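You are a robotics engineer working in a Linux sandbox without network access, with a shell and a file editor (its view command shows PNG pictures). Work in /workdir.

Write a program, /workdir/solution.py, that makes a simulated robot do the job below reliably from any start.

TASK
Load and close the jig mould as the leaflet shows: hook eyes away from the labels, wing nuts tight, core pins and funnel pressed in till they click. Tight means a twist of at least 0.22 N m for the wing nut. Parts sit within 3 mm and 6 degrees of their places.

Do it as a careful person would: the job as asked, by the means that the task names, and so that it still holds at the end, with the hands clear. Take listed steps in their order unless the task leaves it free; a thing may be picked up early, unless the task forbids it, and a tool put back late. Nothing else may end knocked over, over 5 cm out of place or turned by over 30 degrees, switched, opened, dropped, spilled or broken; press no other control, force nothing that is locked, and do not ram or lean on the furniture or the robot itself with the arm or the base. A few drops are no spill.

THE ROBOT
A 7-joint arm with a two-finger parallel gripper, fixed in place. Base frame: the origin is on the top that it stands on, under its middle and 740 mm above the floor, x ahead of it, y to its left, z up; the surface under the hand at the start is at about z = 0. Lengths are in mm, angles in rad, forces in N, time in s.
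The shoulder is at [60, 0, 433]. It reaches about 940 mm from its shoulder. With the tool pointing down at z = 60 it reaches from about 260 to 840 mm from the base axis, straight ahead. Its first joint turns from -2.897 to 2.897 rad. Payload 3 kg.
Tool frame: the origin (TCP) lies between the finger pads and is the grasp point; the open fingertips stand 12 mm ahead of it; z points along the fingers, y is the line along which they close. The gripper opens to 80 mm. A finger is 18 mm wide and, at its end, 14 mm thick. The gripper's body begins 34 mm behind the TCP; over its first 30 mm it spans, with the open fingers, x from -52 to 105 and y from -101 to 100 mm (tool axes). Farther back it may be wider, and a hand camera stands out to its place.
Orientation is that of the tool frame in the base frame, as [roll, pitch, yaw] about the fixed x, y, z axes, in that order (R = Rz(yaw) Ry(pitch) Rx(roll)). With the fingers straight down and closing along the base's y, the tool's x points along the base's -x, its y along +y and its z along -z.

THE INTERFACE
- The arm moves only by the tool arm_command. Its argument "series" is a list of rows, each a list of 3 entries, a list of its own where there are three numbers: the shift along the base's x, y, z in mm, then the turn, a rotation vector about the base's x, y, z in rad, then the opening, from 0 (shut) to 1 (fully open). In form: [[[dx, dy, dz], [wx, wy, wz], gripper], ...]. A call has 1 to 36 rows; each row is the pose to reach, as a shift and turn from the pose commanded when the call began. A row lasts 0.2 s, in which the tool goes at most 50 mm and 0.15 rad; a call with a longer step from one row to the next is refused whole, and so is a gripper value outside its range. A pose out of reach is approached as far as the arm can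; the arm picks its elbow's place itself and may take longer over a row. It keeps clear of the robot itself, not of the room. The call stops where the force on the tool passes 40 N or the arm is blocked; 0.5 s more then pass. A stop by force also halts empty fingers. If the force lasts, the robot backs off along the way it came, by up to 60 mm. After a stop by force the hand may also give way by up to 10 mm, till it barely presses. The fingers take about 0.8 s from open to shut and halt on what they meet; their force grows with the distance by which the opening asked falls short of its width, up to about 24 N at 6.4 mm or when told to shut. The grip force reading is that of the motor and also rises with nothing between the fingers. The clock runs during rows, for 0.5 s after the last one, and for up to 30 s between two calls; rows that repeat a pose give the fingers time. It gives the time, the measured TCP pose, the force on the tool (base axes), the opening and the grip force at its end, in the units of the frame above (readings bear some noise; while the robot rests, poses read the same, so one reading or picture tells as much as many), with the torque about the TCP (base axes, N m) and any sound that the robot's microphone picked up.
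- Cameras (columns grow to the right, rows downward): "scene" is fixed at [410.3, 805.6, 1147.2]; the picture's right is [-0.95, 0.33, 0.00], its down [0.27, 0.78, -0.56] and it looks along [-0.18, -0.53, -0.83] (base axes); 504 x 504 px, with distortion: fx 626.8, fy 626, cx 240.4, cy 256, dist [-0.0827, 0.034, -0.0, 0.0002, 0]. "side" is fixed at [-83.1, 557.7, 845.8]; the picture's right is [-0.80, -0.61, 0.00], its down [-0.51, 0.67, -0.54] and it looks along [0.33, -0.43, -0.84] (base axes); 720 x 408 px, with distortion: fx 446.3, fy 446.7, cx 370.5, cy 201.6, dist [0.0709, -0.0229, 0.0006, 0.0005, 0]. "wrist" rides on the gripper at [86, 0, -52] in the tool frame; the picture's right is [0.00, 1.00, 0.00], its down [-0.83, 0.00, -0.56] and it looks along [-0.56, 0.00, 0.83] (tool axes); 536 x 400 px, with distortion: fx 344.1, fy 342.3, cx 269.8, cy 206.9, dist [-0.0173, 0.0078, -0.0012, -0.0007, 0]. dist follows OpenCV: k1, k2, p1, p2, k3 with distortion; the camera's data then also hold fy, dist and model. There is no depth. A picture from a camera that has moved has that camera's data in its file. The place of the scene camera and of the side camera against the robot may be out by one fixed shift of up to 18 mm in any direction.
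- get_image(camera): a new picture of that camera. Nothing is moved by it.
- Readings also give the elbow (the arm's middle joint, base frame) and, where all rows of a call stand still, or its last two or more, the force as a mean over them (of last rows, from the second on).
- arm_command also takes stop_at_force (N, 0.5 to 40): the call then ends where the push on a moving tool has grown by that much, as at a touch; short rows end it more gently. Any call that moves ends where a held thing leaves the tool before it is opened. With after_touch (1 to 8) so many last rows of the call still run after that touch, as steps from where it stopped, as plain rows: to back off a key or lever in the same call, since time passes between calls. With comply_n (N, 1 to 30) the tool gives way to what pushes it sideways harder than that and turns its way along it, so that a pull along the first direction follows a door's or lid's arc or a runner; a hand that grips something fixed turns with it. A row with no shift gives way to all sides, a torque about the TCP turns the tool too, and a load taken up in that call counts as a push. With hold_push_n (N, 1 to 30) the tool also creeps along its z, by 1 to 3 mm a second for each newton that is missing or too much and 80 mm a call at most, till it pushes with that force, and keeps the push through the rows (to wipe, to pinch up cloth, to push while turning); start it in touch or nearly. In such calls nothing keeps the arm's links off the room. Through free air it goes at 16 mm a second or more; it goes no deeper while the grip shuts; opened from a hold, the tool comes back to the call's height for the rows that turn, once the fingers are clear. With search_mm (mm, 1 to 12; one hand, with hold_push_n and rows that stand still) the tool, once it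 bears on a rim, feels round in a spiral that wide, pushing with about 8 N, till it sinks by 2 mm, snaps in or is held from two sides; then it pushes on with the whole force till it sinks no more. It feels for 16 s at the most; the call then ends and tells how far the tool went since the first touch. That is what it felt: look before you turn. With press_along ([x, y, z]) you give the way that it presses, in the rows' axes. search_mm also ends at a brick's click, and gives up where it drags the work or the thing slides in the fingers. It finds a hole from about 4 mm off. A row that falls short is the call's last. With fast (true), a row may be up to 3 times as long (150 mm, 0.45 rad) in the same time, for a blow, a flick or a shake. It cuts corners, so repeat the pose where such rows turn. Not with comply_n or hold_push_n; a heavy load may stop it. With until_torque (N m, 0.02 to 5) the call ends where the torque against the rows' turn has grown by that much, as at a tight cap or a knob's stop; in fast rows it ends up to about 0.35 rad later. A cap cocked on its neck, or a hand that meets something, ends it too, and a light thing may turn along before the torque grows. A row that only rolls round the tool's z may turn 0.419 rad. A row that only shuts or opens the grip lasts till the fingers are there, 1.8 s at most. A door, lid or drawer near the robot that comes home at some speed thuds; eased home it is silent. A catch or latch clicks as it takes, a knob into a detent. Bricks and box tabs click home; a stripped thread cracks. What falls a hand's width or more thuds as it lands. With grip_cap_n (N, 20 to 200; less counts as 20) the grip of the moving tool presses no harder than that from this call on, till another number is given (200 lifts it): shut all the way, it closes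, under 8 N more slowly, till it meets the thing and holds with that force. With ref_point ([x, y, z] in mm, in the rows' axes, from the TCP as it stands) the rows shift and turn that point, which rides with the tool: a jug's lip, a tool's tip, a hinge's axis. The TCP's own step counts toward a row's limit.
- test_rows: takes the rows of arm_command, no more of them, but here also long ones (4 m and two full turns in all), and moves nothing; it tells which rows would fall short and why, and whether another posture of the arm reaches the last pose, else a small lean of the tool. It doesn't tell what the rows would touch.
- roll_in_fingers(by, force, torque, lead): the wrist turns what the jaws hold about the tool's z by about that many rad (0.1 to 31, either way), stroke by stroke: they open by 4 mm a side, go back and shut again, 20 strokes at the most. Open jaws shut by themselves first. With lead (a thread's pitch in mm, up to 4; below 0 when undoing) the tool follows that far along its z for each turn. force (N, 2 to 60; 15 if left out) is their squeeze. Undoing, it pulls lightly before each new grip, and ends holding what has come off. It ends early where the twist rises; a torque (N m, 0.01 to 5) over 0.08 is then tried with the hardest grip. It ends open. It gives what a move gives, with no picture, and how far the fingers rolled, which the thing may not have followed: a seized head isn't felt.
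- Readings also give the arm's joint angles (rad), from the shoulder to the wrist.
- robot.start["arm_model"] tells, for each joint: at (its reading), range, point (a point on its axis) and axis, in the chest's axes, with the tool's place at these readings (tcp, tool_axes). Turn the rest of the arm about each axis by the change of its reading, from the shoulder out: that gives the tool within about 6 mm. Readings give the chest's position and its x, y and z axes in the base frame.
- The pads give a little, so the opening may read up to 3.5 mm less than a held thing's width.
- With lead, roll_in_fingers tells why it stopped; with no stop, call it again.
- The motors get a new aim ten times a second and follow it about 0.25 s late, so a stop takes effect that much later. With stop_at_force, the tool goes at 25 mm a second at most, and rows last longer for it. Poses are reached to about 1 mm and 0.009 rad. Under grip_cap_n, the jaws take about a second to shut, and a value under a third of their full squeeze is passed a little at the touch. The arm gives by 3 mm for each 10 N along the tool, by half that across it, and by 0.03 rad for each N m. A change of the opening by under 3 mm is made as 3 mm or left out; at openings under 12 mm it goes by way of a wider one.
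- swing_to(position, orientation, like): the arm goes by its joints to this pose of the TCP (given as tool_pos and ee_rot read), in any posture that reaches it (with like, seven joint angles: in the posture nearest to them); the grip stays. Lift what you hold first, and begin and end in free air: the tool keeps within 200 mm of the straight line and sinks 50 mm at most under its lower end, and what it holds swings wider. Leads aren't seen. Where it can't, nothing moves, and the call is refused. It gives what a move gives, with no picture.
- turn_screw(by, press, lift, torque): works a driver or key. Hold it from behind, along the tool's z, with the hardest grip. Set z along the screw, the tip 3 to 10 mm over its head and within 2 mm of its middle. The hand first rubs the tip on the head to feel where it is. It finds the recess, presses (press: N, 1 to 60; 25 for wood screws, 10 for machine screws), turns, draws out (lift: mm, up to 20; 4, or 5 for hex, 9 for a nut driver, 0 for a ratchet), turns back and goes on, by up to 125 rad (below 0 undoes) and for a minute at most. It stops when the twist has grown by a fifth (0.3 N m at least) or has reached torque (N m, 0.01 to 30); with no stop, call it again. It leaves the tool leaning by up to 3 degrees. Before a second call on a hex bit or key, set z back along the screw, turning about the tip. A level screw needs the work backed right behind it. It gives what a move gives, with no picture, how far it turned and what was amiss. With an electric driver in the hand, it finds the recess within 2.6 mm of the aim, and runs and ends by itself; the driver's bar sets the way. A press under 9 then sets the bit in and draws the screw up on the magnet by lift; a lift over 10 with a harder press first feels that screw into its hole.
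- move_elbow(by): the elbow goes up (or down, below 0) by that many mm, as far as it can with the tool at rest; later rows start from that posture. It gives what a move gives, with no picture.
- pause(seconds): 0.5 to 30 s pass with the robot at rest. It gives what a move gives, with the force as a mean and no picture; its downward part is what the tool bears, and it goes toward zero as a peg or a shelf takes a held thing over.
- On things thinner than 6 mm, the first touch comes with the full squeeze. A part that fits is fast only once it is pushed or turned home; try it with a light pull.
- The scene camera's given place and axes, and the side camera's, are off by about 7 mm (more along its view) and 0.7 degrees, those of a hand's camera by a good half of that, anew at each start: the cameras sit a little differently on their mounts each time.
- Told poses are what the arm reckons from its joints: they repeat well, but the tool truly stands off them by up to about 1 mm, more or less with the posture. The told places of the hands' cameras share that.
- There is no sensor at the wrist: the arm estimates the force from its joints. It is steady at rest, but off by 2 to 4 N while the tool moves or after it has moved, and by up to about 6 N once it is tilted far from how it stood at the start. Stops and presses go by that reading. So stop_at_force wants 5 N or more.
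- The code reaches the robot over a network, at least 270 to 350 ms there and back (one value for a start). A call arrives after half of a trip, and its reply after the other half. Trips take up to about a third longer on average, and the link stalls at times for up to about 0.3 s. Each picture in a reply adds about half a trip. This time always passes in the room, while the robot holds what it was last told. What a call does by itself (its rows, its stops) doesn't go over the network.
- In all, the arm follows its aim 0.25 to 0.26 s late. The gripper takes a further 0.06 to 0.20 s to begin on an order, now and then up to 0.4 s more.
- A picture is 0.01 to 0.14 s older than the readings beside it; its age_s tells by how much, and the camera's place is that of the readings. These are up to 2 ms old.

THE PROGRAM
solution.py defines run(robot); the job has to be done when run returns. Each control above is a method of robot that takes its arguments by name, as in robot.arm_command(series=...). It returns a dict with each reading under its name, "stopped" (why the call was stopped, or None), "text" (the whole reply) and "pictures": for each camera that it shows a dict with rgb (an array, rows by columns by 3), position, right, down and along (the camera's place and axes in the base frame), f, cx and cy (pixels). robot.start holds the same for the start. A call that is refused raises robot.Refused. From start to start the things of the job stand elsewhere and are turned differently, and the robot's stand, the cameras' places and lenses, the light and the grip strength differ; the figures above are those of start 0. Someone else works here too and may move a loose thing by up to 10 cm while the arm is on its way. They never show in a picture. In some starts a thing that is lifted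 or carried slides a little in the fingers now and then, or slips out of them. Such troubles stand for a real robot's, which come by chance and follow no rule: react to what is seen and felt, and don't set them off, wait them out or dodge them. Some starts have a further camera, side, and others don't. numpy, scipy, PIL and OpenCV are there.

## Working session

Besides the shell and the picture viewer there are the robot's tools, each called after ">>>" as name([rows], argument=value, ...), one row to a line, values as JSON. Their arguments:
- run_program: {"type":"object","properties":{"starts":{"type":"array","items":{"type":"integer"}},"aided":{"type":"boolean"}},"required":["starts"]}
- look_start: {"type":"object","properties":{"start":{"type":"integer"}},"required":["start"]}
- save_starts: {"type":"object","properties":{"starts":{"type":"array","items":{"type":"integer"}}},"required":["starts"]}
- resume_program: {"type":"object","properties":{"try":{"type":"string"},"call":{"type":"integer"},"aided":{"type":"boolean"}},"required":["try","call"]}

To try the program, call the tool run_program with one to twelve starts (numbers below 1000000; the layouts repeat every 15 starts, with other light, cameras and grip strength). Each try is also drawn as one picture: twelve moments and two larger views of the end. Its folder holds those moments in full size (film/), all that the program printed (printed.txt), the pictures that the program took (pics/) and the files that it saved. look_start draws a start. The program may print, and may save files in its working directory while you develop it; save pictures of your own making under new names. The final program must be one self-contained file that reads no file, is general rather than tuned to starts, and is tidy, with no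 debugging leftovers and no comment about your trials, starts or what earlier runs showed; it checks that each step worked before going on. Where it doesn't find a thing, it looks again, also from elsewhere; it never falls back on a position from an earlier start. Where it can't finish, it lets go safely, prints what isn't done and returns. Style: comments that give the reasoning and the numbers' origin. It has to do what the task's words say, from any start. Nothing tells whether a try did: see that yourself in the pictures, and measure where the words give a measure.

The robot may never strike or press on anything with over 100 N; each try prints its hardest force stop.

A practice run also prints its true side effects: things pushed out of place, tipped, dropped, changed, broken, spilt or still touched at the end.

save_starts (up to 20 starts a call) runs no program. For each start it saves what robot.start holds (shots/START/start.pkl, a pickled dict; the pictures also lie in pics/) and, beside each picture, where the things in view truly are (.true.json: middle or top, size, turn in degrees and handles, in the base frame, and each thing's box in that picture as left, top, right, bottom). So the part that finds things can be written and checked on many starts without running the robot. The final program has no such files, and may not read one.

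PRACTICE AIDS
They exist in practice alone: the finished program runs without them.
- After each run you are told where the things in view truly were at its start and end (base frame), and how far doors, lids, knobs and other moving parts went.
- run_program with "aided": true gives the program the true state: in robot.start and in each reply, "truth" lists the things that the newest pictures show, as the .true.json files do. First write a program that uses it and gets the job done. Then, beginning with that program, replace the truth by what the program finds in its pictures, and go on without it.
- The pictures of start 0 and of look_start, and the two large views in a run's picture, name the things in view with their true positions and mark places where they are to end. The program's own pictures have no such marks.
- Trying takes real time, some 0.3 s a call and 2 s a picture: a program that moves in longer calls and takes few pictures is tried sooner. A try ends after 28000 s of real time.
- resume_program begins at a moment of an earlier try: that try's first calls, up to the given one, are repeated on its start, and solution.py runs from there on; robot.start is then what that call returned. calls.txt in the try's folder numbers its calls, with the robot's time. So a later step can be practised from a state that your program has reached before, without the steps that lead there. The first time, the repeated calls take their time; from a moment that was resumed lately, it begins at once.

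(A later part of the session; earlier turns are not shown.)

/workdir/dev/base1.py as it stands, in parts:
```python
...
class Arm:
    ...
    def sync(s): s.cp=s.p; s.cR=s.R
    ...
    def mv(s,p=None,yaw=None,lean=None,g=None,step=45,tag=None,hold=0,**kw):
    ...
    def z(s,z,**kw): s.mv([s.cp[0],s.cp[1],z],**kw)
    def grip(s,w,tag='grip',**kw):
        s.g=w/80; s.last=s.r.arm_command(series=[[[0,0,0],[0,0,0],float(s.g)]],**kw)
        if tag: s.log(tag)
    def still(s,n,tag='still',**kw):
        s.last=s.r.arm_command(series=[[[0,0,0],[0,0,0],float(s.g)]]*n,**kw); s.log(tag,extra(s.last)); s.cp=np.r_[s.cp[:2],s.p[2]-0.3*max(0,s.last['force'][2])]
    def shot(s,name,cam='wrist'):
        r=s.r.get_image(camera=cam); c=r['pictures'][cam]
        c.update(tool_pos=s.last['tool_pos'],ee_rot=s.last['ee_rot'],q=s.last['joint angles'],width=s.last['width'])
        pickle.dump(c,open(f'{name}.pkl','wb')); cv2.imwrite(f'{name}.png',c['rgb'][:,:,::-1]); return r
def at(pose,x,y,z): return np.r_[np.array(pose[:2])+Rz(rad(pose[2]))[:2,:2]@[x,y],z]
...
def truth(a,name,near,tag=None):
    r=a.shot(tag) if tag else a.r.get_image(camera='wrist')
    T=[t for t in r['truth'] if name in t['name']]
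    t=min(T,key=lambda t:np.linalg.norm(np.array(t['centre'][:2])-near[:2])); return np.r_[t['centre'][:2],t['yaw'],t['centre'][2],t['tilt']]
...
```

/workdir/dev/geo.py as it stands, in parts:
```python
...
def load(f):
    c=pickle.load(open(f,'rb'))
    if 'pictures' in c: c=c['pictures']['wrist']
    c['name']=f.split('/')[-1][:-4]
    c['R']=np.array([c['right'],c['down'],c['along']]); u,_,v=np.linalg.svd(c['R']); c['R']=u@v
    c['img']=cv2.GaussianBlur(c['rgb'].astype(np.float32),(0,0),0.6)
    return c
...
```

>>> resume_program(try="runs/023_start0", call=650, aided=true)

```text
start 0: the program ran to its end; ended at 1119 s after 90 calls; force stops 0; side effects: jm nut1 is still touched; picture: runs/024_start0/film.png
truly, at the start (base frame, mm): mould base middle [245.0, 65.0, 32.0], turned -90.0 degrees; cavity insert middle [176.0, 350.0, 9.0], turned -70.0 degrees; heavy jig hook middle [206.0, -156.0, 19.0], turned -107.0 degrees; cavity insert middle [388.0, 281.0, 9.0], turned -69.0 degrees; heavy jig hook middle [192.0, -202.0, 19.0], turned -107.0 degrees; cavity insert middle [433.0, 347.0, 9.0], turned -102.0 degrees; heavy jig hook middle [178.0, -248.0, 19.0], turned -107.0 degrees; cavity insert middle [162.0, 242.0, 9.0], turned -67.0 degrees; heavy jig hook middle [165.0, -294.0, 19.0], turned -107.0 degrees; dowel pin middle [358.0, -174.0, 27.0], turned -85.0 degrees; dowel pin middle [361.0, -222.0, 27.0], turned -85.0 degrees; mould cover middle [421.0, 62.0, 16.0], turned -87.0 degrees; thick washer middle [190.0, 421.0, 4.0], turned -96.0 degrees; thick washer middle [256.0, 437.0, 4.0], turned -118.0 degrees; wing nut middle [314.0, 334.0, 11.0], turned -49.0 degrees; wing nut middle [335.0, 413.0, 11.0], turned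 -106.0 degrees
truly, at the end (base frame, mm): mould base middle [245.0, 64.0, 32.0], turned -90.0 degrees; dowel pin middle [269.0, -49.0, 34.0], turned -83.0 degrees; dowel pin middle [270.0, 177.0, 34.0], turned -85.0 degrees; mould cover middle [246.0, 64.0, 52.0], turned -90.0 degrees; thick washer middle [225.0, 177.0, 50.0], turned -96.0 degrees; thick washer middle [225.0, -49.0, 51.0], turned -113.0 degrees; wing nut middle [225.0, -49.0, 66.0], turned -15.0 degrees; wing nut middle [225.0, 177.0, 64.0], turned -25.0 degrees; core pin middle [303.0, -178.0, 21.0], turned -86.0 degrees; core pin middle [307.0, -226.0, 21.0], turned -86.0 degrees; core pin middle [311.0, -274.0, 21.0], turned -86.0 degrees; pouring funnel middle [367.0, -294.0, 23.0], turned -85.0 degrees; jig mould leaflet middle [602.0, 130.0, 133.0], turned -88.0 degrees; hook rest middle [188.0, -226.0, 9.0], turned -107.0 degrees; powder tube middle [215.0, 585.0, 31.0], turned -90.0 degrees; powder tube middle [305.0, 585.0, 31.0], turned -90.0 degrees
[0.03, 0.06, 0.11] shut 0.12 w15.2 | 0.1/5/15.2/-16 0.01/10/14.8/-14 0.09/15/14.4/-20 0.15/20/14.4/-17 0.27/25/14.4/-9 0.43/30/14.8/-4 0.72/33/15.2/8 0.76/34/15.6/11 0.95/34/15.6/12 0.92/34/15.6/14 [-13.  64.] [246.  64. -90.  52.   0.] [2.1, 3.5, 0.2]
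[0.16, 0.15, 0.08] shut 0.08 w15.2 | 0.06/5/15.2/-14 -0.12/10/14.8/-13 -0.11/15/14.4/-15 -0.12/20/14.4/-12 0.14/25/14.4/-9 0.38/30/14.8/-8 0.86/34/15.6/11 0.83/37/16.7/12 1.11/39/17.9/16 0.68/43/17.9/90out of reach, approached as far as the a [-20.  64.] [246.  64. -90.  52.   0.] [-0.3, 5.2, 0.7]
[0.02, 0.08, 0.08] shut 0.06 w15.2 | 0.22/5/15.2/77 0.09/10/15.2/73 0.03/15/14.8/73 -0.1/20/14.4/72 0.12/25/14.4/73 0.31/30/14.4/75 0.54/35/14.8/80 0.78/40/16.0/98 0.85/43/17.5/99 1.09/46/19.0/112 [-25.  64.] [246.  64. -90.  52.   0.] [0.2, 9.5, 0.9]
```

```bash
cd /workdir; tail -1 runs/024_start0/calls.txt; cat dev/base1.py > solution.py; cat >> solution.py <<'E'
PN=[(302.87,-178.65,-90),(306.67,-226.5,-90),(310.53,-274.37,-90),(314.33,-322.27,-90)]
def run(robot):
    a=Arm(robot); a.grip(50,tag=None); a.z(110); a.mv(yaw=pi); a.mv([300,100,110]); a.sync(); a.mv([300,60,110]); a.sync()
    C=(245.6,64.3,-90)
    for k,off in enumerate([(0,0),(0.8,0),(0,1.5),(-2,-2)]):
        P=PN[k]; x=(k-1.5)*48-5
        a.mv([300,-120,110],g=28/80); a.mv(at(P,0,0,80)); a.z(45); a.z(32,step=5); a.grip(0,tag='pin'); a.shot(f'p{k}b'); a.z(50,step=5); a.z(110); a.shot(f'p{k}c')
        a.mv(at(C,x+off[0],23.2+off[1],110)); a.z(80); a.z(74,tag='over'); a.shot(f'p{k}d')
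        a.z(55,step=1.5,stop_at_force=6,tag='pin in')
        if k<2: a.still(15,hold_push_n=20)
        else: a.still(5,hold_push_n=20,search_mm=4)
        a.shot(f'p{k}e'); a.grip(24,tag=None); a.z(110); print(truth(a,'core pin',a.p,f'p{k}g'))
    P=(367.6,-293.9,-90)
    a.mv([300,-120,110],g=46/80); a.mv(at(P,0,0,90)); a.shot('fa'); a.z(55); a.z(35,step=5); a.grip(0,tag='funnel'); a.shot('fb'); a.z(55,step=5); a.z(125); a.shot('fc')
    a.mv([300,0,125]); a.mv(at(C,0,-10,125)); a.z(105); a.z(99,tag='over'); a.shot('fd'); a.z(80,step=1.5,stop_at_force=6,tag='fin'); a.still(15,hold_push_n=20); a.shot('fe'); a.grip(46,tag=None); a.z(125); print(truth(a,'funnel',a.p,'fg'))
    a.mv([300,0,125],g=1); a.shot('endA'); a.mv([300,130,125]); a.shot('endB')
E
```

```text
740 1118.3 s get_image
```

>>> resume_program(try="runs/024_start0", call=740, aided=true)

```text
start 0: the program crashed; ended at 1266 s after 102 calls; force stops 0; side effects: none; picture: runs/025_start0/film.png
truly, at the start (base frame, mm): mould base middle [245.0, 65.0, 32.0], turned -90.0 degrees; cavity insert middle [176.0, 350.0, 9.0], turned -70.0 degrees; heavy jig hook middle [206.0, -156.0, 19.0], turned -107.0 degrees; cavity insert middle [388.0, 281.0, 9.0], turned -69.0 degrees; heavy jig hook middle [192.0, -202.0, 19.0], turned -107.0 degrees; cavity insert middle [433.0, 347.0, 9.0], turned -102.0 degrees; heavy jig hook middle [178.0, -248.0, 19.0], turned -107.0 degrees; cavity insert middle [162.0, 242.0, 9.0], turned -67.0 degrees; heavy jig hook middle [165.0, -294.0, 19.0], turned -107.0 degrees; dowel pin middle [358.0, -174.0, 27.0], turned -85.0 degrees; dowel pin middle [361.0, -222.0, 27.0], turned -85.0 degrees; mould cover middle [421.0, 62.0, 16.0],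 turned -87.0 degrees; thick washer middle [190.0, 421.0, 4.0], turned -96.0 degrees; thick washer middle [256.0, 437.0, 4.0], turned -118.0 degrees; wing nut middle [314.0, 334.0, 11.0], turned -49.0 degrees; wing nut middle [335.0, 413.0, 11.0], turned -106.0 degrees
truly, at the end (base frame, mm): mould base middle [245.0, 64.0, 32.0], turned -90.0 degrees; cavity insert middle [246.0, 136.0, 27.0], turned -90.0 degrees; cavity insert middle [245.0, 87.0, 27.0], turned -90.0 degrees; cavity insert middle [246.0, 40.0, 27.0], turned -90.0 degrees; cavity insert middle [246.0, -8.0, 27.0], turned -91.0 degrees; dowel pin middle [269.0, -50.0, 34.0], turned -83.0 degrees; dowel pin middle [269.0, 177.0, 34.0], turned -85.0 degrees; mould cover middle [246.0, 64.0, 52.0], turned -90.0 degrees; thick washer middle [225.0, 177.0, 50.0], turned -96.0 degrees; thick washer middle [225.0, -49.0, 51.0], turned -113.0 degrees; wing nut middle [225.0, -49.0, 66.0], turned -10.0 degrees; wing nut middle [225.0, 177.0, 64.0], turned -22.0 degrees; core pin middle [269.0, 141.0, 49.0], turned -85.0 degrees; core pin middle [269.0, 93.0, 49.0], turned -85.0 degrees; core pin middle [269.0, 45.0, 50.0], turned -84.0 degrees; core pin middle [269.0, -3.0, 50.0], turned -82.0 degrees
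]', 'heard: snap', 'stopped in row 5: it sank and bears again, or is held from two sides; the commanded pose is now the measured one']
[269.  45. -84.  50.   2.]
pin [ 314.2 -322.7   33.2] e [-0.13 -0.43  1.2 ] [-7.  2.  0.] F [-1.9, -0.5, 2.2] w 12.5 23.6   
over [267.   -1.2  75.5] e [ 0.2 -0.5  1.5] [-6.  2.  2.] F [-0.7, -0.7, -0.3] w 12.5 24.5   
pin in [267.2  -1.2  71.7] e [ 0.4 -0.5 16.7] [-7.  2.  0.] F [-0.9, -0.2, 1.0] w 12.5 24.5 stopped in row 4: F changed by as much as was asked; the com  
still [269.4  -2.9  61.6] e [  2.6  -2.2 -10.1] [-6. -2. -0.] F [-0.3, -1.7, 3.4] w 12.9 23.9 stopped in row 5: it sank and bears again, or is held from t ['heard: snap'] ['mean force: [-0.52, -0.57, 9.32]', 'torque: [0.04, -0.08, -0.06]', 'the tool went since the first touch: [2.3, -1.6, -10.0]', 'heard: snap', 'stopped in row 5: it sank and bears again, or is held from two sides; the commanded pose is now the measured one']
[269.  -3. -82.  50.   2.]
funnel [ 370.4 -295.8   35.7] e [ 2.8 -1.9  0.7] [-6.  0.  0.] F [-0.5, -0.3, 1.1] w 29.6 23.8   
over [238.4  62.7 100.5] e [ 2.8 -1.6  1.5] [-4. -2.  1.] F [0.1, -0.2, 0.6] w 29.6 24.8   
fin [238.3  62.7  94.9] e [ 2.7 -1.6 14.9] [-6. -2. -0.] F [-0.2, -0.9, 2.0] w 29.6 24.2 stopped in row 6: F changed by as much as was asked; the com  
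still [238.5  63.6  83.2] e [  2.9  -0.7 -11.7] [-4.  0.  0.] F [3.0, 6.8, 16.2] w 29.3 23.8  ['heard: snap'] ['mean force: [1.54, 5.57, 13.31]', 'torque: [-0.03, -0.24, -0.17]', 'heard: snap']
Traceback (most recent call last):
  File "solution.py", line 81, in run
    a.mv([300,0,125]); a.mv(at(C,0,-10,125)); a.z(105); a.z(99,tag='over'); a.shot('fd'); a.z(80,step=1.5,stop_at_force=6,tag='fin'); a.still(15,hold_push_n=20); a.shot('fe'); a.grip(46,tag=None); a.z(125); print(truth(a,'funnel',a.p,'fg'))
                                                                                                                                                                                                                     ~~~~~^^^^^^^^^^^^^^^^^^^^^
  File "solution.py", line 54, in truth
    t=min(T,key=lambda t:np.linalg.norm(np.array(t['centre'][:2])-near[:2])); return np.r_[t['centre'][:2],t['yaw'],t['centre'][2],t['tilt']]
ValueError: min() iterable argument is empty
```

```bash
cd /workdir; ls; ls dev; wc -l dev/*.py; cat dev/base1.py; cat dev/geo.py
```

```text
dev
pics
runs
shots
solution.py
start0
view
base0.py
base1.py
cam.py
d5.py
fit2.py
fit3.py
fit4.py
fit5.py
fitbase.py
fitbase2.py
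geo.py
kin.py
leaf.py
mont.py
x0.npy
x1.npy
   63 dev/base0.py
   66 dev/base1.py
   17 dev/cam.py
    5 dev/d5.py
   37 dev/fit2.py
   17 dev/fit3.py
   32 dev/fit4.py
   20 dev/fit5.py
   34 dev/fitbase.py
   23 dev/fitbase2.py
  100 dev/geo.py
   35 dev/kin.py
   27 dev/leaf.py
   15 dev/mont.py
  491 total
import numpy as np, cv2, json, pickle, time
from scipy.spatial.transform import Rotation as Rot
np.set_printoptions(precision=2,suppress=True,linewidth=170)
pi=np.pi; rad=np.radians
def Rz(a): return Rot.from_euler('z',a).as_matrix()
def down(yaw=0.0, lean=0.0):
    return Rz(yaw)@np.diag([-1,1,-1.])@Rot.from_euler('y',lean).as_matrix()
def L(x): return [float(v) for v in x]
class Arm:
    def __init__(s,robot):
        s.r=robot; s.last=robot.start; s.g=min(1,max(0,s.last['width']/80)) if s.last['gripper_force']<5 else 0.; s.sync()
        s.yaw=(np.arctan2(-s.R[0,1],s.R[1,1])+0.5)%(2*pi)-0.5; s.lean=0
    def sync(s): s.cp=s.p; s.cR=s.R
    @property
    def p(s): return np.array(s.last['tool_pos'],float)
    @property
    def R(s): return Rot.from_euler('xyz',s.last['ee_rot']).as_matrix()
    def log(s,tag,extra=''):
        l=s.last; t=l['text']; snd=[x for x in t.split('\n') if 'sound' in x.lower() or 'heard' in x.lower()]
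        print(tag,s.p,'e',s.p-s.cp,np.round(1000*Rot.from_matrix(s.R@s.cR.T).as_rotvec()),'F',l['force'],'w',l['width'],l['gripper_force'],(l['stopped'] or '').replace('the force on the tool','F')[:60],snd or '',extra)
    def mv(s,p=None,yaw=None,lean=None,g=None,step=45,tag=None,hold=0,**kw):
        p=s.cp if p is None else np.array(p,float); yaw=s.yaw if yaw is None else yaw; lean=s.lean if lean is None else lean
        if g is not None: s.g=g
        m=int(np.ceil(max(abs(yaw-s.yaw)/2.5,1e-9))); p0=s.cp; y0=s.yaw; l0=s.lean
        for j in range(1,m+1):
            pp=p0+(p-p0)*j/m; y=y0+(yaw-y0)*j/m; l=l0+(lean-l0)*j/m
            n=int(np.ceil(max(np.linalg.norm(pp-s.cp)/step,(abs(y-s.yaw)+abs(l-s.lean))/0.13,1)))
            rows=[[L((pp-s.cp)*k/n),L(Rot.from_matrix(down(s.yaw+(y-s.yaw)*k/n,s.lean+(l-s.lean)*k/n)@s.cR.T).as_rotvec()),float(s.g)] for k in range(1,n+1)]
            s.last=s.r.arm_command(series=rows+rows[-1:]*hold,**kw)
            s.cp=pp; s.cR=down(y,l); s.yaw=y; s.lean=l
        if tag or s.last['stopped']: s.log(tag or 'mv')
        if not s.last['stopped'] and np.linalg.norm(s.p-s.cp)>8 and not kw: s.log('SHORT'); print(s.last['text']); raise RuntimeError('short')
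        if s.last['stopped']:
            if 'torque' in s.last['stopped']: s.sync(); s.yaw+=(np.arctan2(-s.R[0,1],s.R[1,1])-s.yaw+pi)%(2*pi)-pi
            else: s.cp=np.r_[s.cp[:2],s.p[2]]
    def z(s,z,**kw): s.mv([s.cp[0],s.cp[1],z],**kw)
    def grip(s,w,tag='grip',**kw):
        s.g=w/80; s.last=s.r.arm_command(series=[[[0,0,0],[0,0,0],float(s.g)]],**kw)
        if tag: s.log(tag)
    def still(s,n,tag='still',**kw):
        s.last=s.r.arm_command(series=[[[0,0,0],[0,0,0],float(s.g)]]*n,**kw); s.log(tag,extra(s.last)); s.cp=np.r_[s.cp[:2],s.p[2]-0.3*max(0,s.last['force'][2])]
    def shot(s,name,cam='wrist'):
        r=s.r.get_image(camera=cam); c=r['pictures'][cam]
        c.update(tool_pos=s.last['tool_pos'],ee_rot=s.last['ee_rot'],q=s.last['joint angles'],width=s.last['width'])
        pickle.dump(c,open(f'{name}.pkl','wb')); cv2.imwrite(f'{name}.png',c['rgb'][:,:,::-1]); return r
def at(pose,x,y,z): return np.r_[np.array(pose[:2])+Rz(rad(pose[2]))[:2,:2]@[x,y],z]
def hy(pose): return rad(pose[2]+270)
BASE=(245.2,64.5,-90.05)
INS=[(176.04,349.6,-69.87),(388.27,280.57,-68.72),(433,347,-102),(162,242,-67)]
HK=[(206,-156,-107),(192,-202,-107),(178,-248,-107),(165,-294,-107)]
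def truth(a,name,near,tag=None):
    r=a.shot(tag) if tag else a.r.get_image(camera='wrist')
    T=[t for t in r['truth'] if name in t['name']]
    t=min(T,key=lambda t:np.linalg.norm(np.array(t['centre'][:2])-near[:2])); return np.r_[t['centre'][:2],t['yaw'],t['centre'][2],t['tilt']]
def rel(a,P): return Rz(-(a.yaw-1.5*pi))[:2,:2]@(a.p[:2]-P[:2])

def extra(l):
    known=('time_s','tool_pos','ee_rot','force','width','gripper_force','joint angles','elbow','joints allow','chest','stops so far')
    return [x for x in l['text'].split('\n') if x and not x.startswith(known)]

DW=[(357.94,-174.2,-90),(361.75,-222.09,-90)]
CV=(420.96,61.42,-86.83)
WS=[(189.74,420.63,-90),(256,437,-90)]
NT=[(313.8,333.83,-49),(334.7,412.72,-106)]
def fine(a,p):
    a.mv(p); a.cp=a.p if np.linalg.norm(a.p-a.cp)>1.2 else a.cp
import numpy as np, cv2, pickle, glob
from scipy.spatial.transform import Rotation as Rot
from scipy.optimize import least_squares
from scipy.ndimage import map_coordinates
np.set_printoptions(precision=2,suppress=True,linewidth=170)
def load(f):
    c=pickle.load(open(f,'rb'))
    if 'pictures' in c: c=c['pictures']['wrist']
    c['name']=f.split('/')[-1][:-4]
    c['R']=np.array([c['right'],c['down'],c['along']]); u,_,v=np.linalg.svd(c['R']); c['R']=u@v
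    c['img']=cv2.GaussianBlur(c['rgb'].astype(np.float32),(0,0),0.6)
    return c
def campose(c,cal):
    return Rot.from_rotvec(cal[3:6]/1000).as_matrix().T@c['R'], c['position']+c['R'].T@cal[:3]
def proj(c,P,cal):
    R,p=campose(c,cal)
    X=(np.asarray(P,float)-p)@R.T; x=X[...,0]/X[...,2]; y=X[...,1]/X[...,2]; r=x*x+y*y
    k1,k2,p1,p2,k3=c['dist']; k=1+k1*r+k2*r*r+k3*r**3
    return np.stack([c['f']*(x*k+2*p1*x*y+p2*(r+2*x*x))+c['cx'],c['fy']*(y*k+p1*(r+2*y*y)+2*p2*x*y)+c['cy']],-1)
def ray(c,uv,cal):
    R,p=campose(c,cal)
    K=np.array([[c['f'],0,c['cx']],[0,c['fy'],c['cy']],[0,0,1]])
    n=cv2.undistortPoints(np.array(uv,float).reshape(-1,1,2),K,c['dist']).reshape(-1,2)
    d=np.c_[n,np.ones(len(n))]@R
    return p,d/np.linalg.norm(d,axis=1)[:,None]
def tri(obs,cal):
    A=np.zeros((3,3));b=np.zeros(3)
    for c,uv in obs:
        p,d=ray(c,[uv],cal); M=np.eye(3)-np.outer(d[0],d[0]); A+=M;b+=M@p
    X=np.linalg.solve(A,b); return X,[np.round(proj(c,X,cal)-uv,1) for c,uv in obs]
def Rz(a): return Rot.from_euler('z',a).as_matrix()
def line(a,b,n,trim=0.1):
    a=np.array(a,float);b=np.array(b,float); t=np.linspace(trim,1-trim,n)[:,None]
    return np.c_[a+(b-a)*t,np.tile((b-a)/np.linalg.norm(b-a),(n,1))]
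def rect(x0,x1,y0,y1,z,nx=8,ny=8):
    return np.vstack([line((x0,y0,z),(x1,y0,z),nx),line((x1,y0,z),(x1,y1,z),ny),line((x1,y1,z),(x0,y1,z),nx),line((x0,y1,z),(x0,y0,z),ny)])
def circle(x,y,z,r,n=24):
    t=np.arange(n)*2*np.pi/n
    return np.c_[x+r*np.cos(t),y+r*np.sin(t),np.full(n,z),-np.sin(t),np.cos(t),np.zeros(n)]
def place(E,x,y,z,yaw):
    R=Rz(yaw); return np.c_[E[:,:3]@R.T+[x,y,z],E[:,3:]@R.T]
def search(c,E,cal,reach,thr=3):
    uv=proj(c,E[:,:3],cal); t=proj(c,E[:,:3]+0.1*E[:,3:],cal)-uv; t/=np.linalg.norm(t,axis=1)[:,None]
    n=np.c_[-t[:,1],t[:,0]]
    s=np.arange(-reach-1,reach+1.01,0.5)
    g=(uv[:,None,None]+s[None,None,:,None]*n[:,None,None]+np.array([-1,0,1])[None,:,None,None]*t[:,None,None]).astype(np.float32)
    v=np.stack([map_coordinates(c['img'][...,k],[g[...,1],g[...,0]],order=1,mode='nearest') for k in range(3)],-1).mean(1)
    d=np.linalg.norm(v[:,2:]-v[:,:-2],axis=2); s=s[1:-1]
    pk=(d[:,1:-1]>=d[:,:-2])&(d[:,1:-1]>=d[:,2:])
    k=np.argmax(d[:,1:-1]*pk*np.exp(-0.5*(s[1:-1]/reach)**2),1)+1; i=np.arange(len(k))
    a,b,cc=d[i,k-1],d[i,k],d[i,k+1]
    off=s[k]+0.5*np.clip(0.5*(a-cc)/np.minimum(a-2*b+cc,-1e-6),-.5,.5)
    ok=pk[i,k-1]&(b>thr)&(uv[:,0]>4)&(uv[:,0]<531)&(uv[:,1]>4)&(uv[:,1]<395)&~((uv[:,1]>298)&((uv[:,0]<145)|(uv[:,0]>395)))
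    return uv+off[:,None]*n,n,ok
def fit(views,model,x0,reaches=(8,5,3,2,1.5),prior=None):
    """model(x,view)->(edges in world, cal)"""
    x=np.array(x0,float)
    for reach in reaches:
        obs=[]
        for c in views:
            E,cal=model(x,c); obs.append(search(c,E,cal,reach))
        def res(x,pr=True):
            out=[]
            for c,(uv,n,ok) in zip(views,obs):
                E,cal=model(x,c); out.append(((proj(c,E[:,:3],cal)-uv)*n).sum(1)[ok])
            if not pr: return out
            return np.concatenate(out+([prior(x)] if prior else []))
        s=least_squares(res,x,loss='cauchy',f_scale=max(0.3,reach/5),x_scale='jac',max_nfev=15); x=s.x
    r=res(x,False)
    print('n',[len(a) for a in r],'mad',np.array([np.median(abs(a)) if len(a) else 0 for a in r]))
    return x
def draw(c,E,cal,k=4,crop=True,pad=12):
    uv=proj(c,E[:,:3],cal)
    im=cv2.resize(c['rgb'][:,:,::-1],None,fx=k,fy=k,interpolation=cv2.INTER_CUBIC)
    im=np.clip(255*(im/255.)**0.7,0,255).astype(np.uint8)
    for u,v in uv:
        if abs(u)<1e4 and abs(v)<1e4: cv2.circle(im,(int((u+.5)*k),int((v+.5)*k)),1,(0,255,0),-1)
    if crop:
        lo=np.clip(uv.min(0)-pad,0,[535,399])*k; hi=np.clip(uv.max(0)+pad,0,[535,399])*k
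        im=im[int(lo[1]):int(hi[1])+1,int(lo[0]):int(hi[0])+1]
    return im
def tile(ims,out,W=1900):
    rows=[];cur=[];w=0
    for im in ims:
        im=im[:,:W]
        if w+im.shape[1]>W: rows.append(cur);cur=[];w=0
        cur.append(im);w+=im.shape[1]
    rows.append(cur); o=[]
    for r in rows:
        h=max(i.shape[0] for i in r); x=np.hstack([np.pad(i,((0,h-i.shape[0]),(0,0),(0,0))) for i in r]); o.append(np.pad(x,((0,2),(0,W-x.shape[1]),(0,0))))
    cv2.imwrite(out,np.vstack(o))
def ortho(c,cal,ctr,yaw,hx,hy,z,s=0.1,step=5,gamma=0.7):
    xs=np.arange(-hx,hx,s); ys=np.arange(hy,-hy,-s); X,Y=np.meshgrid(xs,ys)
    P=np.stack([X,Y,np.zeros_like(X)],-1)@Rz(yaw).T+[ctr[0],ctr[1],z]
    uv=proj(c,P,cal).astype(np.float32)
    im=cv2.remap(c['rgb'][:,:,::-1].copy(),uv[...,0],uv[...,1],cv2.INTER_CUBIC)
    im=np.clip(255*(im/255.)**gamma,0,255).astype(np.uint8)
    for v in range(-200,201,step):
        for w in range(-200,201,step): cv2.circle(im,(int((v+hx)/s),int((hy-w)/s)),2 if v==0 or w==0 else 1,(0,255,255),-1)
    return im
```

```bash
cd /workdir; cat dev/kin.py; cat solution.py | tail -80; ls shots/0 shots/0/pics; python3 -c "
import json;d=json.load(open('shots/0/pics/000_scene.true.json'));print(json.dumps(d)[:5000])"
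```

```text
import numpy as np, pickle
from scipy.spatial.transform import Rotation as Rot
from scipy.optimize import least_squares
st=pickle.load(open('/workdir/shots/0/start.pkl','rb'))
M=st['arm_model']; C=np.array(st['chest position'])
AT=np.array(M['at']); RG=np.array(M['range']); PT=np.array(M['point'])+C; AX=np.array(M['axis']); AX/=np.linalg.norm(AX,axis=1)[:,None]
def fk(q,all=False):
    R=np.eye(3); t=np.zeros(3); pts=[];axs=[]
    for i in range(7):
        pts.append(R@PT[i]+t); axs.append(R@AX[i])
        Ri=Rot.from_rotvec(AX[i]*(q[i]-AT[i])).as_matrix()
        t=R@(PT[i]-Ri@PT[i])+t; R=R@Ri
    p=R@(np.array(M['tcp'])+C)+t; Rt=R@np.array(M['tool_axes']).T
    return (p,Rt,np.array(pts),np.array(axs)) if all else (p,Rt)
def down(yaw=0.0, lean=0.0):
    R0=np.array([[-1,0,0],[0,1,0],[0,0,-1.0]])
    return Rot.from_euler('z',yaw).as_matrix()@R0@Rot.from_euler('y',lean).as_matrix()
def ik(p,R,q0,w=0.5,margin=0.03):
    def f(q):
        pp,RR=fk(q)
        return np.r_[pp-p,300*Rot.from_matrix(RR@R.T).as_rotvec(),w*(q-q0)]
    q0=np.array(q0,float)
    s=least_squares(f,np.clip(q0,RG[:,0]+margin+1e-3,RG[:,1]-margin-1e-3),bounds=(RG[:,0]+margin,RG[:,1]-margin))
    return s.x,np.linalg.norm(s.fun[:6])
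if __name__=='__main__':
    for q,p in [([-0.853, -0.442, 0.251, 2.894, 0.162, 0.684, -0.75],[329.7, -199.8, 299.7]),([2.353, 0.88, -2.032, 2.852, 0.93, 1.033, -0.487],[379.4, 59.7, 300.8]),([-1.353, -0.864, 1.955, 2.951, 1.461, 0.969, -0.892],[259.8, 0.5, 122.4])]:
        print(fk(q)[0]-p)
    np.set_printoptions(precision=2,suppress=True,linewidth=150)
    for y in (-50,0,65,180):
      for z in (30,60,100,140,200):
        out=[]
        for q0 in ([0,0.3,0,2.8,0,0,0],[-1.3,-0.6,1.9,2.9,1.4,0.6,-0.8],[1.3,-0.6,-1.9,2.9,-1.4,0.6,0.8]):
            q,e=ik(np.array([230,y,z]),down(),q0); P=fk(q,True)[2]
            out.append(f'{q} e{e:.1f} el{P[3].round()}')
        print(y,z,*out,sep='\n    ')
np.set_printoptions(precision=2,suppress=True,linewidth=170)
pi=np.pi; rad=np.radians
def Rz(a): return Rot.from_euler('z',a).as_matrix()
def down(yaw=0.0, lean=0.0):
    return Rz(yaw)@np.diag([-1,1,-1.])@Rot.from_euler('y',lean).as_matrix()
def L(x): return [float(v) for v in x]
class Arm:
    def __init__(s,robot):
        s.r=robot; s.last=robot.start; s.g=min(1,max(0,s.last['width']/80)) if s.last['gripper_force']<5 else 0.; s.sync()
        s.yaw=(np.arctan2(-s.R[0,1],s.R[1,1])+0.5)%(2*pi)-0.5; s.lean=0
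    def sync(s): s.cp=s.p; s.cR=s.R
    @property
    def p(s): return np.array(s.last['tool_pos'],float)
    @property
    def R(s): return Rot.from_euler('xyz',s.last['ee_rot']).as_matrix()
    def log(s,tag,extra=''):
        l=s.last; t=l['text']; snd=[x for x in t.split('\n') if 'sound' in x.lower() or 'heard' in x.lower()]
        print(tag,s.p,'e',s.p-s.cp,np.round(1000*Rot.from_matrix(s.R@s.cR.T).as_rotvec()),'F',l['force'],'w',l['width'],l['gripper_force'],(l['stopped'] or '').replace('the force on the tool','F')[:60],snd or '',extra)
    def mv(s,p=None,yaw=None,lean=None,g=None,step=45,tag=None,hold=0,**kw):
        p=s.cp if p is None else np.array(p,float); yaw=s.yaw if yaw is None else yaw; lean=s.lean if lean is None else lean
        if g is not None: s.g=g
        m=int(np.ceil(max(abs(yaw-s.yaw)/2.5,1e-9))); p0=s.cp; y0=s.yaw; l0=s.lean
        for j in range(1,m+1):
            pp=p0+(p-p0)*j/m; y=y0+(yaw-y0)*j/m; l=l0+(lean-l0)*j/m
            n=int(np.ceil(max(np.linalg.norm(pp-s.cp)/step,(abs(y-s.yaw)+abs(l-s.lean))/0.13,1)))
            rows=[[L((pp-s.cp)*k/n),L(Rot.from_matrix(down(s.yaw+(y-s.yaw)*k/n,s.lean+(l-s.lean)*k/n)@s.cR.T).as_rotvec()),float(s.g)] for k in range(1,n+1)]
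            s.last=s.r.arm_command(series=rows+rows[-1:]*hold,**kw)
            s.cp=pp; s.cR=down(y,l); s.yaw=y; s.lean=l
        if tag or s.last['stopped']: s.log(tag or 'mv')
        if not s.last['stopped'] and np.linalg.norm(s.p-s.cp)>8 and not kw: s.log('SHORT'); print(s.last['text']); raise RuntimeError('short')
        if s.last['stopped']:
            if 'torque' in s.last['stopped']: s.sync(); s.yaw+=(np.arctan2(-s.R[0,1],s.R[1,1])-s.yaw+pi)%(2*pi)-pi
            else: s.cp=np.r_[s.cp[:2],s.p[2]]
    def z(s,z,**kw): s.mv([s.cp[0],s.cp[1],z],**kw)
    def grip(s,w,tag='grip',**kw):
        s.g=w/80; s.last=s.r.arm_command(series=[[[0,0,0],[0,0,0],float(s.g)]],**kw)
        if tag: s.log(tag)
    def still(s,n,tag='still',**kw):
        s.last=s.r.arm_command(series=[[[0,0,0],[0,0,0],float(s.g)]]*n,**kw); s.log(tag,extra(s.last)); s.cp=np.r_[s.cp[:2],s.p[2]-0.3*max(0,s.last['force'][2])]
    def shot(s,name,cam='wrist'):
        r=s.r.get_image(camera=cam); c=r['pictures'][cam]
        c.update(tool_pos=s.last['tool_pos'],ee_rot=s.last['ee_rot'],q=s.last['joint angles'],width=s.last['width'])
        pickle.dump(c,open(f'{name}.pkl','wb')); cv2.imwrite(f'{name}.png',c['rgb'][:,:,::-1]); return r
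def at(pose,x,y,z): return np.r_[np.array(pose[:2])+Rz(rad(pose[2]))[:2,:2]@[x,y],z]
def hy(pose): return rad(pose[2]+270)
BASE=(245.2,64.5,-90.05)
INS=[(176.04,349.6,-69.87),(388.27,280.57,-68.72),(433,347,-102),(162,242,-67)]
HK=[(206,-156,-107),(192,-202,-107),(178,-248,-107),(165,-294,-107)]
def truth(a,name,near,tag=None):
    r=a.shot(tag) if tag else a.r.get_image(camera='wrist')
    T=[t for t in r['truth'] if name in t['name']]
    t=min(T,key=lambda t:np.linalg.norm(np.array(t['centre'][:2])-near[:2])); return np.r_[t['centre'][:2],t['yaw'],t['centre'][2],t['tilt']]
def rel(a,P): return Rz(-(a.yaw-1.5*pi))[:2,:2]@(a.p[:2]-P[:2])

def extra(l):
    known=('time_s','tool_pos','ee_rot','force','width','gripper_force','joint angles','elbow','joints allow','chest','stops so far')
    return [x for x in l['text'].split('\n') if x and not x.startswith(known)]

DW=[(357.94,-174.2,-90),(361.75,-222.09,-90)]
CV=(420.96,61.42,-86.83)
WS=[(189.74,420.63,-90),(256,437,-90)]
NT=[(313.8,333.83,-49),(334.7,412.72,-106)]
def fine(a,p):
    a.mv(p); a.cp=a.p if np.linalg.norm(a.p-a.cp)>1.2 else a.cp
PN=[(302.87,-178.65,-90),(306.67,-226.5,-90),(310.53,-274.37,-90),(314.33,-322.27,-90)]
def run(robot):
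    a=Arm(robot); a.grip(50,tag=None); a.z(110); a.mv(yaw=pi); a.mv([300,100,110]); a.sync(); a.mv([300,60,110]); a.sync()
    C=(245.6,64.3,-90)
    for k,off in enumerate([(0,0),(0.8,0),(0,1.5),(-2,-2)]):
        P=PN[k]; x=(k-1.5)*48-5
        a.mv([300,-120,110],g=28/80); a.mv(at(P,0,0,80)); a.z(45); a.z(32,step=5); a.grip(0,tag='pin'); a.shot(f'p{k}b'); a.z(50,step=5); a.z(110); a.shot(f'p{k}c')
        a.mv(at(C,x+off[0],23.2+off[1],110)); a.z(80); a.z(74,tag='over'); a.shot(f'p{k}d')
        a.z(55,step=1.5,stop_at_force=6,tag='pin in')
        if k<2: a.still(15,hold_push_n=20)
        else: a.still(5,hold_push_n=20,search_mm=4)
        a.shot(f'p{k}e'); a.grip(24,tag=None); a.z(110); print(truth(a,'core pin',a.p,f'p{k}g'))
    P=(367.6,-293.9,-90)
    a.mv([300,-120,110],g=46/80); a.mv(at(P,0,0,90)); a.shot('fa'); a.z(55); a.z(35,step=5); a.grip(0,tag='funnel'); a.shot('fb'); a.z(55,step=5); a.z(125); a.shot('fc')
    a.mv([300,0,125]); a.mv(at(C,0,-10,125)); a.z(105); a.z(99,tag='over'); a.shot('fd'); a.z(80,step=1.5,stop_at_force=6,tag='fin'); a.still(15,hold_push_n=20); a.shot('fe'); a.grip(46,tag=None); a.z(125); print(truth(a,'funnel',a.p,'fg'))
    a.mv([300,0,125],g=1); a.shot('endA'); a.mv([300,130,125]); a.shot('endB')
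shots/0:
pics
start.pkl

shots/0/pics:
000_scene.json
000_scene.png
000_scene.true.json
000_side.json
000_side.png
000_side.true.json
000_wrist.json
000_wrist.png
000_wrist.true.json
{"time_s": 0.0, "things": [{"name": "mould base", "centre": [245.0, 65.0, 32.0], "size": [260.0, 104.0, 63.0], "yaw": -90.0, "tilt": 0, "foot_top_z": [0.0, 63.0], "box": [161, 216, 243, 334]}, {"name": "cavity insert", "centre": [176.0, 350.0, 9.0], "size": [32.0, 72.0, 18.0], "yaw": -70.0, "tilt": 0, "foot_top_z": [0.0, 18.0], "box": [259, 361, 298, 398]}, {"name": "heavy jig hook", "centre": [206.0, -156.0, 19.0], "size": [21.0, 56.0, 3.0], "yaw": -107.0, "tilt": 0, "foot_top_z": [18.0, 21.0], "box": [175, 190, 200, 197]}, {"name": "cavity insert", "centre": [388.0, 281.0, 9.0], "size": [32.0, 72.0, 18.0], "yaw": -69.0, "tilt": 0, "foot_top_z": [0.0, 18.0], "box": [144, 364, 184, 401]}, {"name": "heavy jig hook", "centre": [192.0, -202.0, 19.0], "size": [21.0, 56.0, 3.0], "yaw": -107.0, "tilt": 0, "foot_top_z": [18.0, 21.0], "box": [175, 175, 199, 182]}, {"name": "cavity insert", "centre": [433.0, 347.0, 9.0], "size": [32.0, 72.0, 18.0], "yaw": -102.0, "tilt": 0, "foot_top_z": [0.0, 18.0], "box": [131, 408, 171, 433]}, {"name": "heavy jig hook", "centre": [178.0, -248.0, 19.0], "size": [21.0, 56.0, 3.0], "yaw": -107.0, "tilt": 0, "foot_top_z": [18.0, 21.0], "box": [176, 160, 199, 167]}, {"name": "cavity insert", "centre": [162.0, 242.0, 9.0], "size": [32.0, 72.0, 18.0], "yaw": -67.0, "tilt": 0, "foot_top_z": [0.0, 18.0], "box": [247, 314, 284, 348]}, {"name": "heavy jig hook", "centre": [165.0, -294.0, 19.0], "size": [21.0, 56.0, 3.0], "yaw": -107.0, "tilt": 0, "foot_top_z": [18.0, 21.0], "box": [176, 147, 199, 154]}, {"name": "dowel pin", "centre": [358.0, -174.0, 27.0], "size": [12.0, 12.0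, 40.0], "yaw": -85.0, "tilt": 0, "foot_top_z": [7.0, 47.0], "box": [119, 196, 127, 208]}, {"name": "dowel pin", "centre": [361.0, -222.0, 27.0], "size": [12.0, 12.0, 40.0], "yaw": -85.0, "tilt": 0, "foot_top_z": [7.0, 47.0], "box": [113, 181, 120, 193]}, {"name": "mould cover", "centre": [421.0, 62.0, 16.0], "size": [260.0, 76.0, 32.0], "yaw": -87.0, "tilt": 0, "foot_top_z": [0.0, 32.0], "box": [88, 245, 159, 356]}, {"name": "thick washer", "centre": [190.0, 421.0, 4.0], "size": [22.0, 22.0, 8.0], "yaw": -96.0, "tilt": 0, "foot_top_z": [0.0, 8.0], "box": [279, 409, 291, 422]}, {"name": "thick washer", "centre": [256.0, 437.0, 4.0], "size": [22.0, 22.0, 8.0], "yaw": -118.0, "tilt": 0, "foot_top_z": [0.0, 8.0], "box": [250, 428, 261, 440]}, {"name": "wing nut", "centre": [314.0, 334.0, 11.0], "size": [38.0, 16.0, 21.0], "yaw": -49.0, "tilt": 0, "foot_top_z": [0.0, 21.0], "box": [200, 388, 217, 400]}, {"name": "wing nut", "centre": [335.0, 413.0, 11.0], "size": [38.0, 16.0, 21.0], "yaw": -106.0, "tilt": 0, "foot_top_z": [0.0, 21.0], "box": [207, 423, 216, 445]}]}
```

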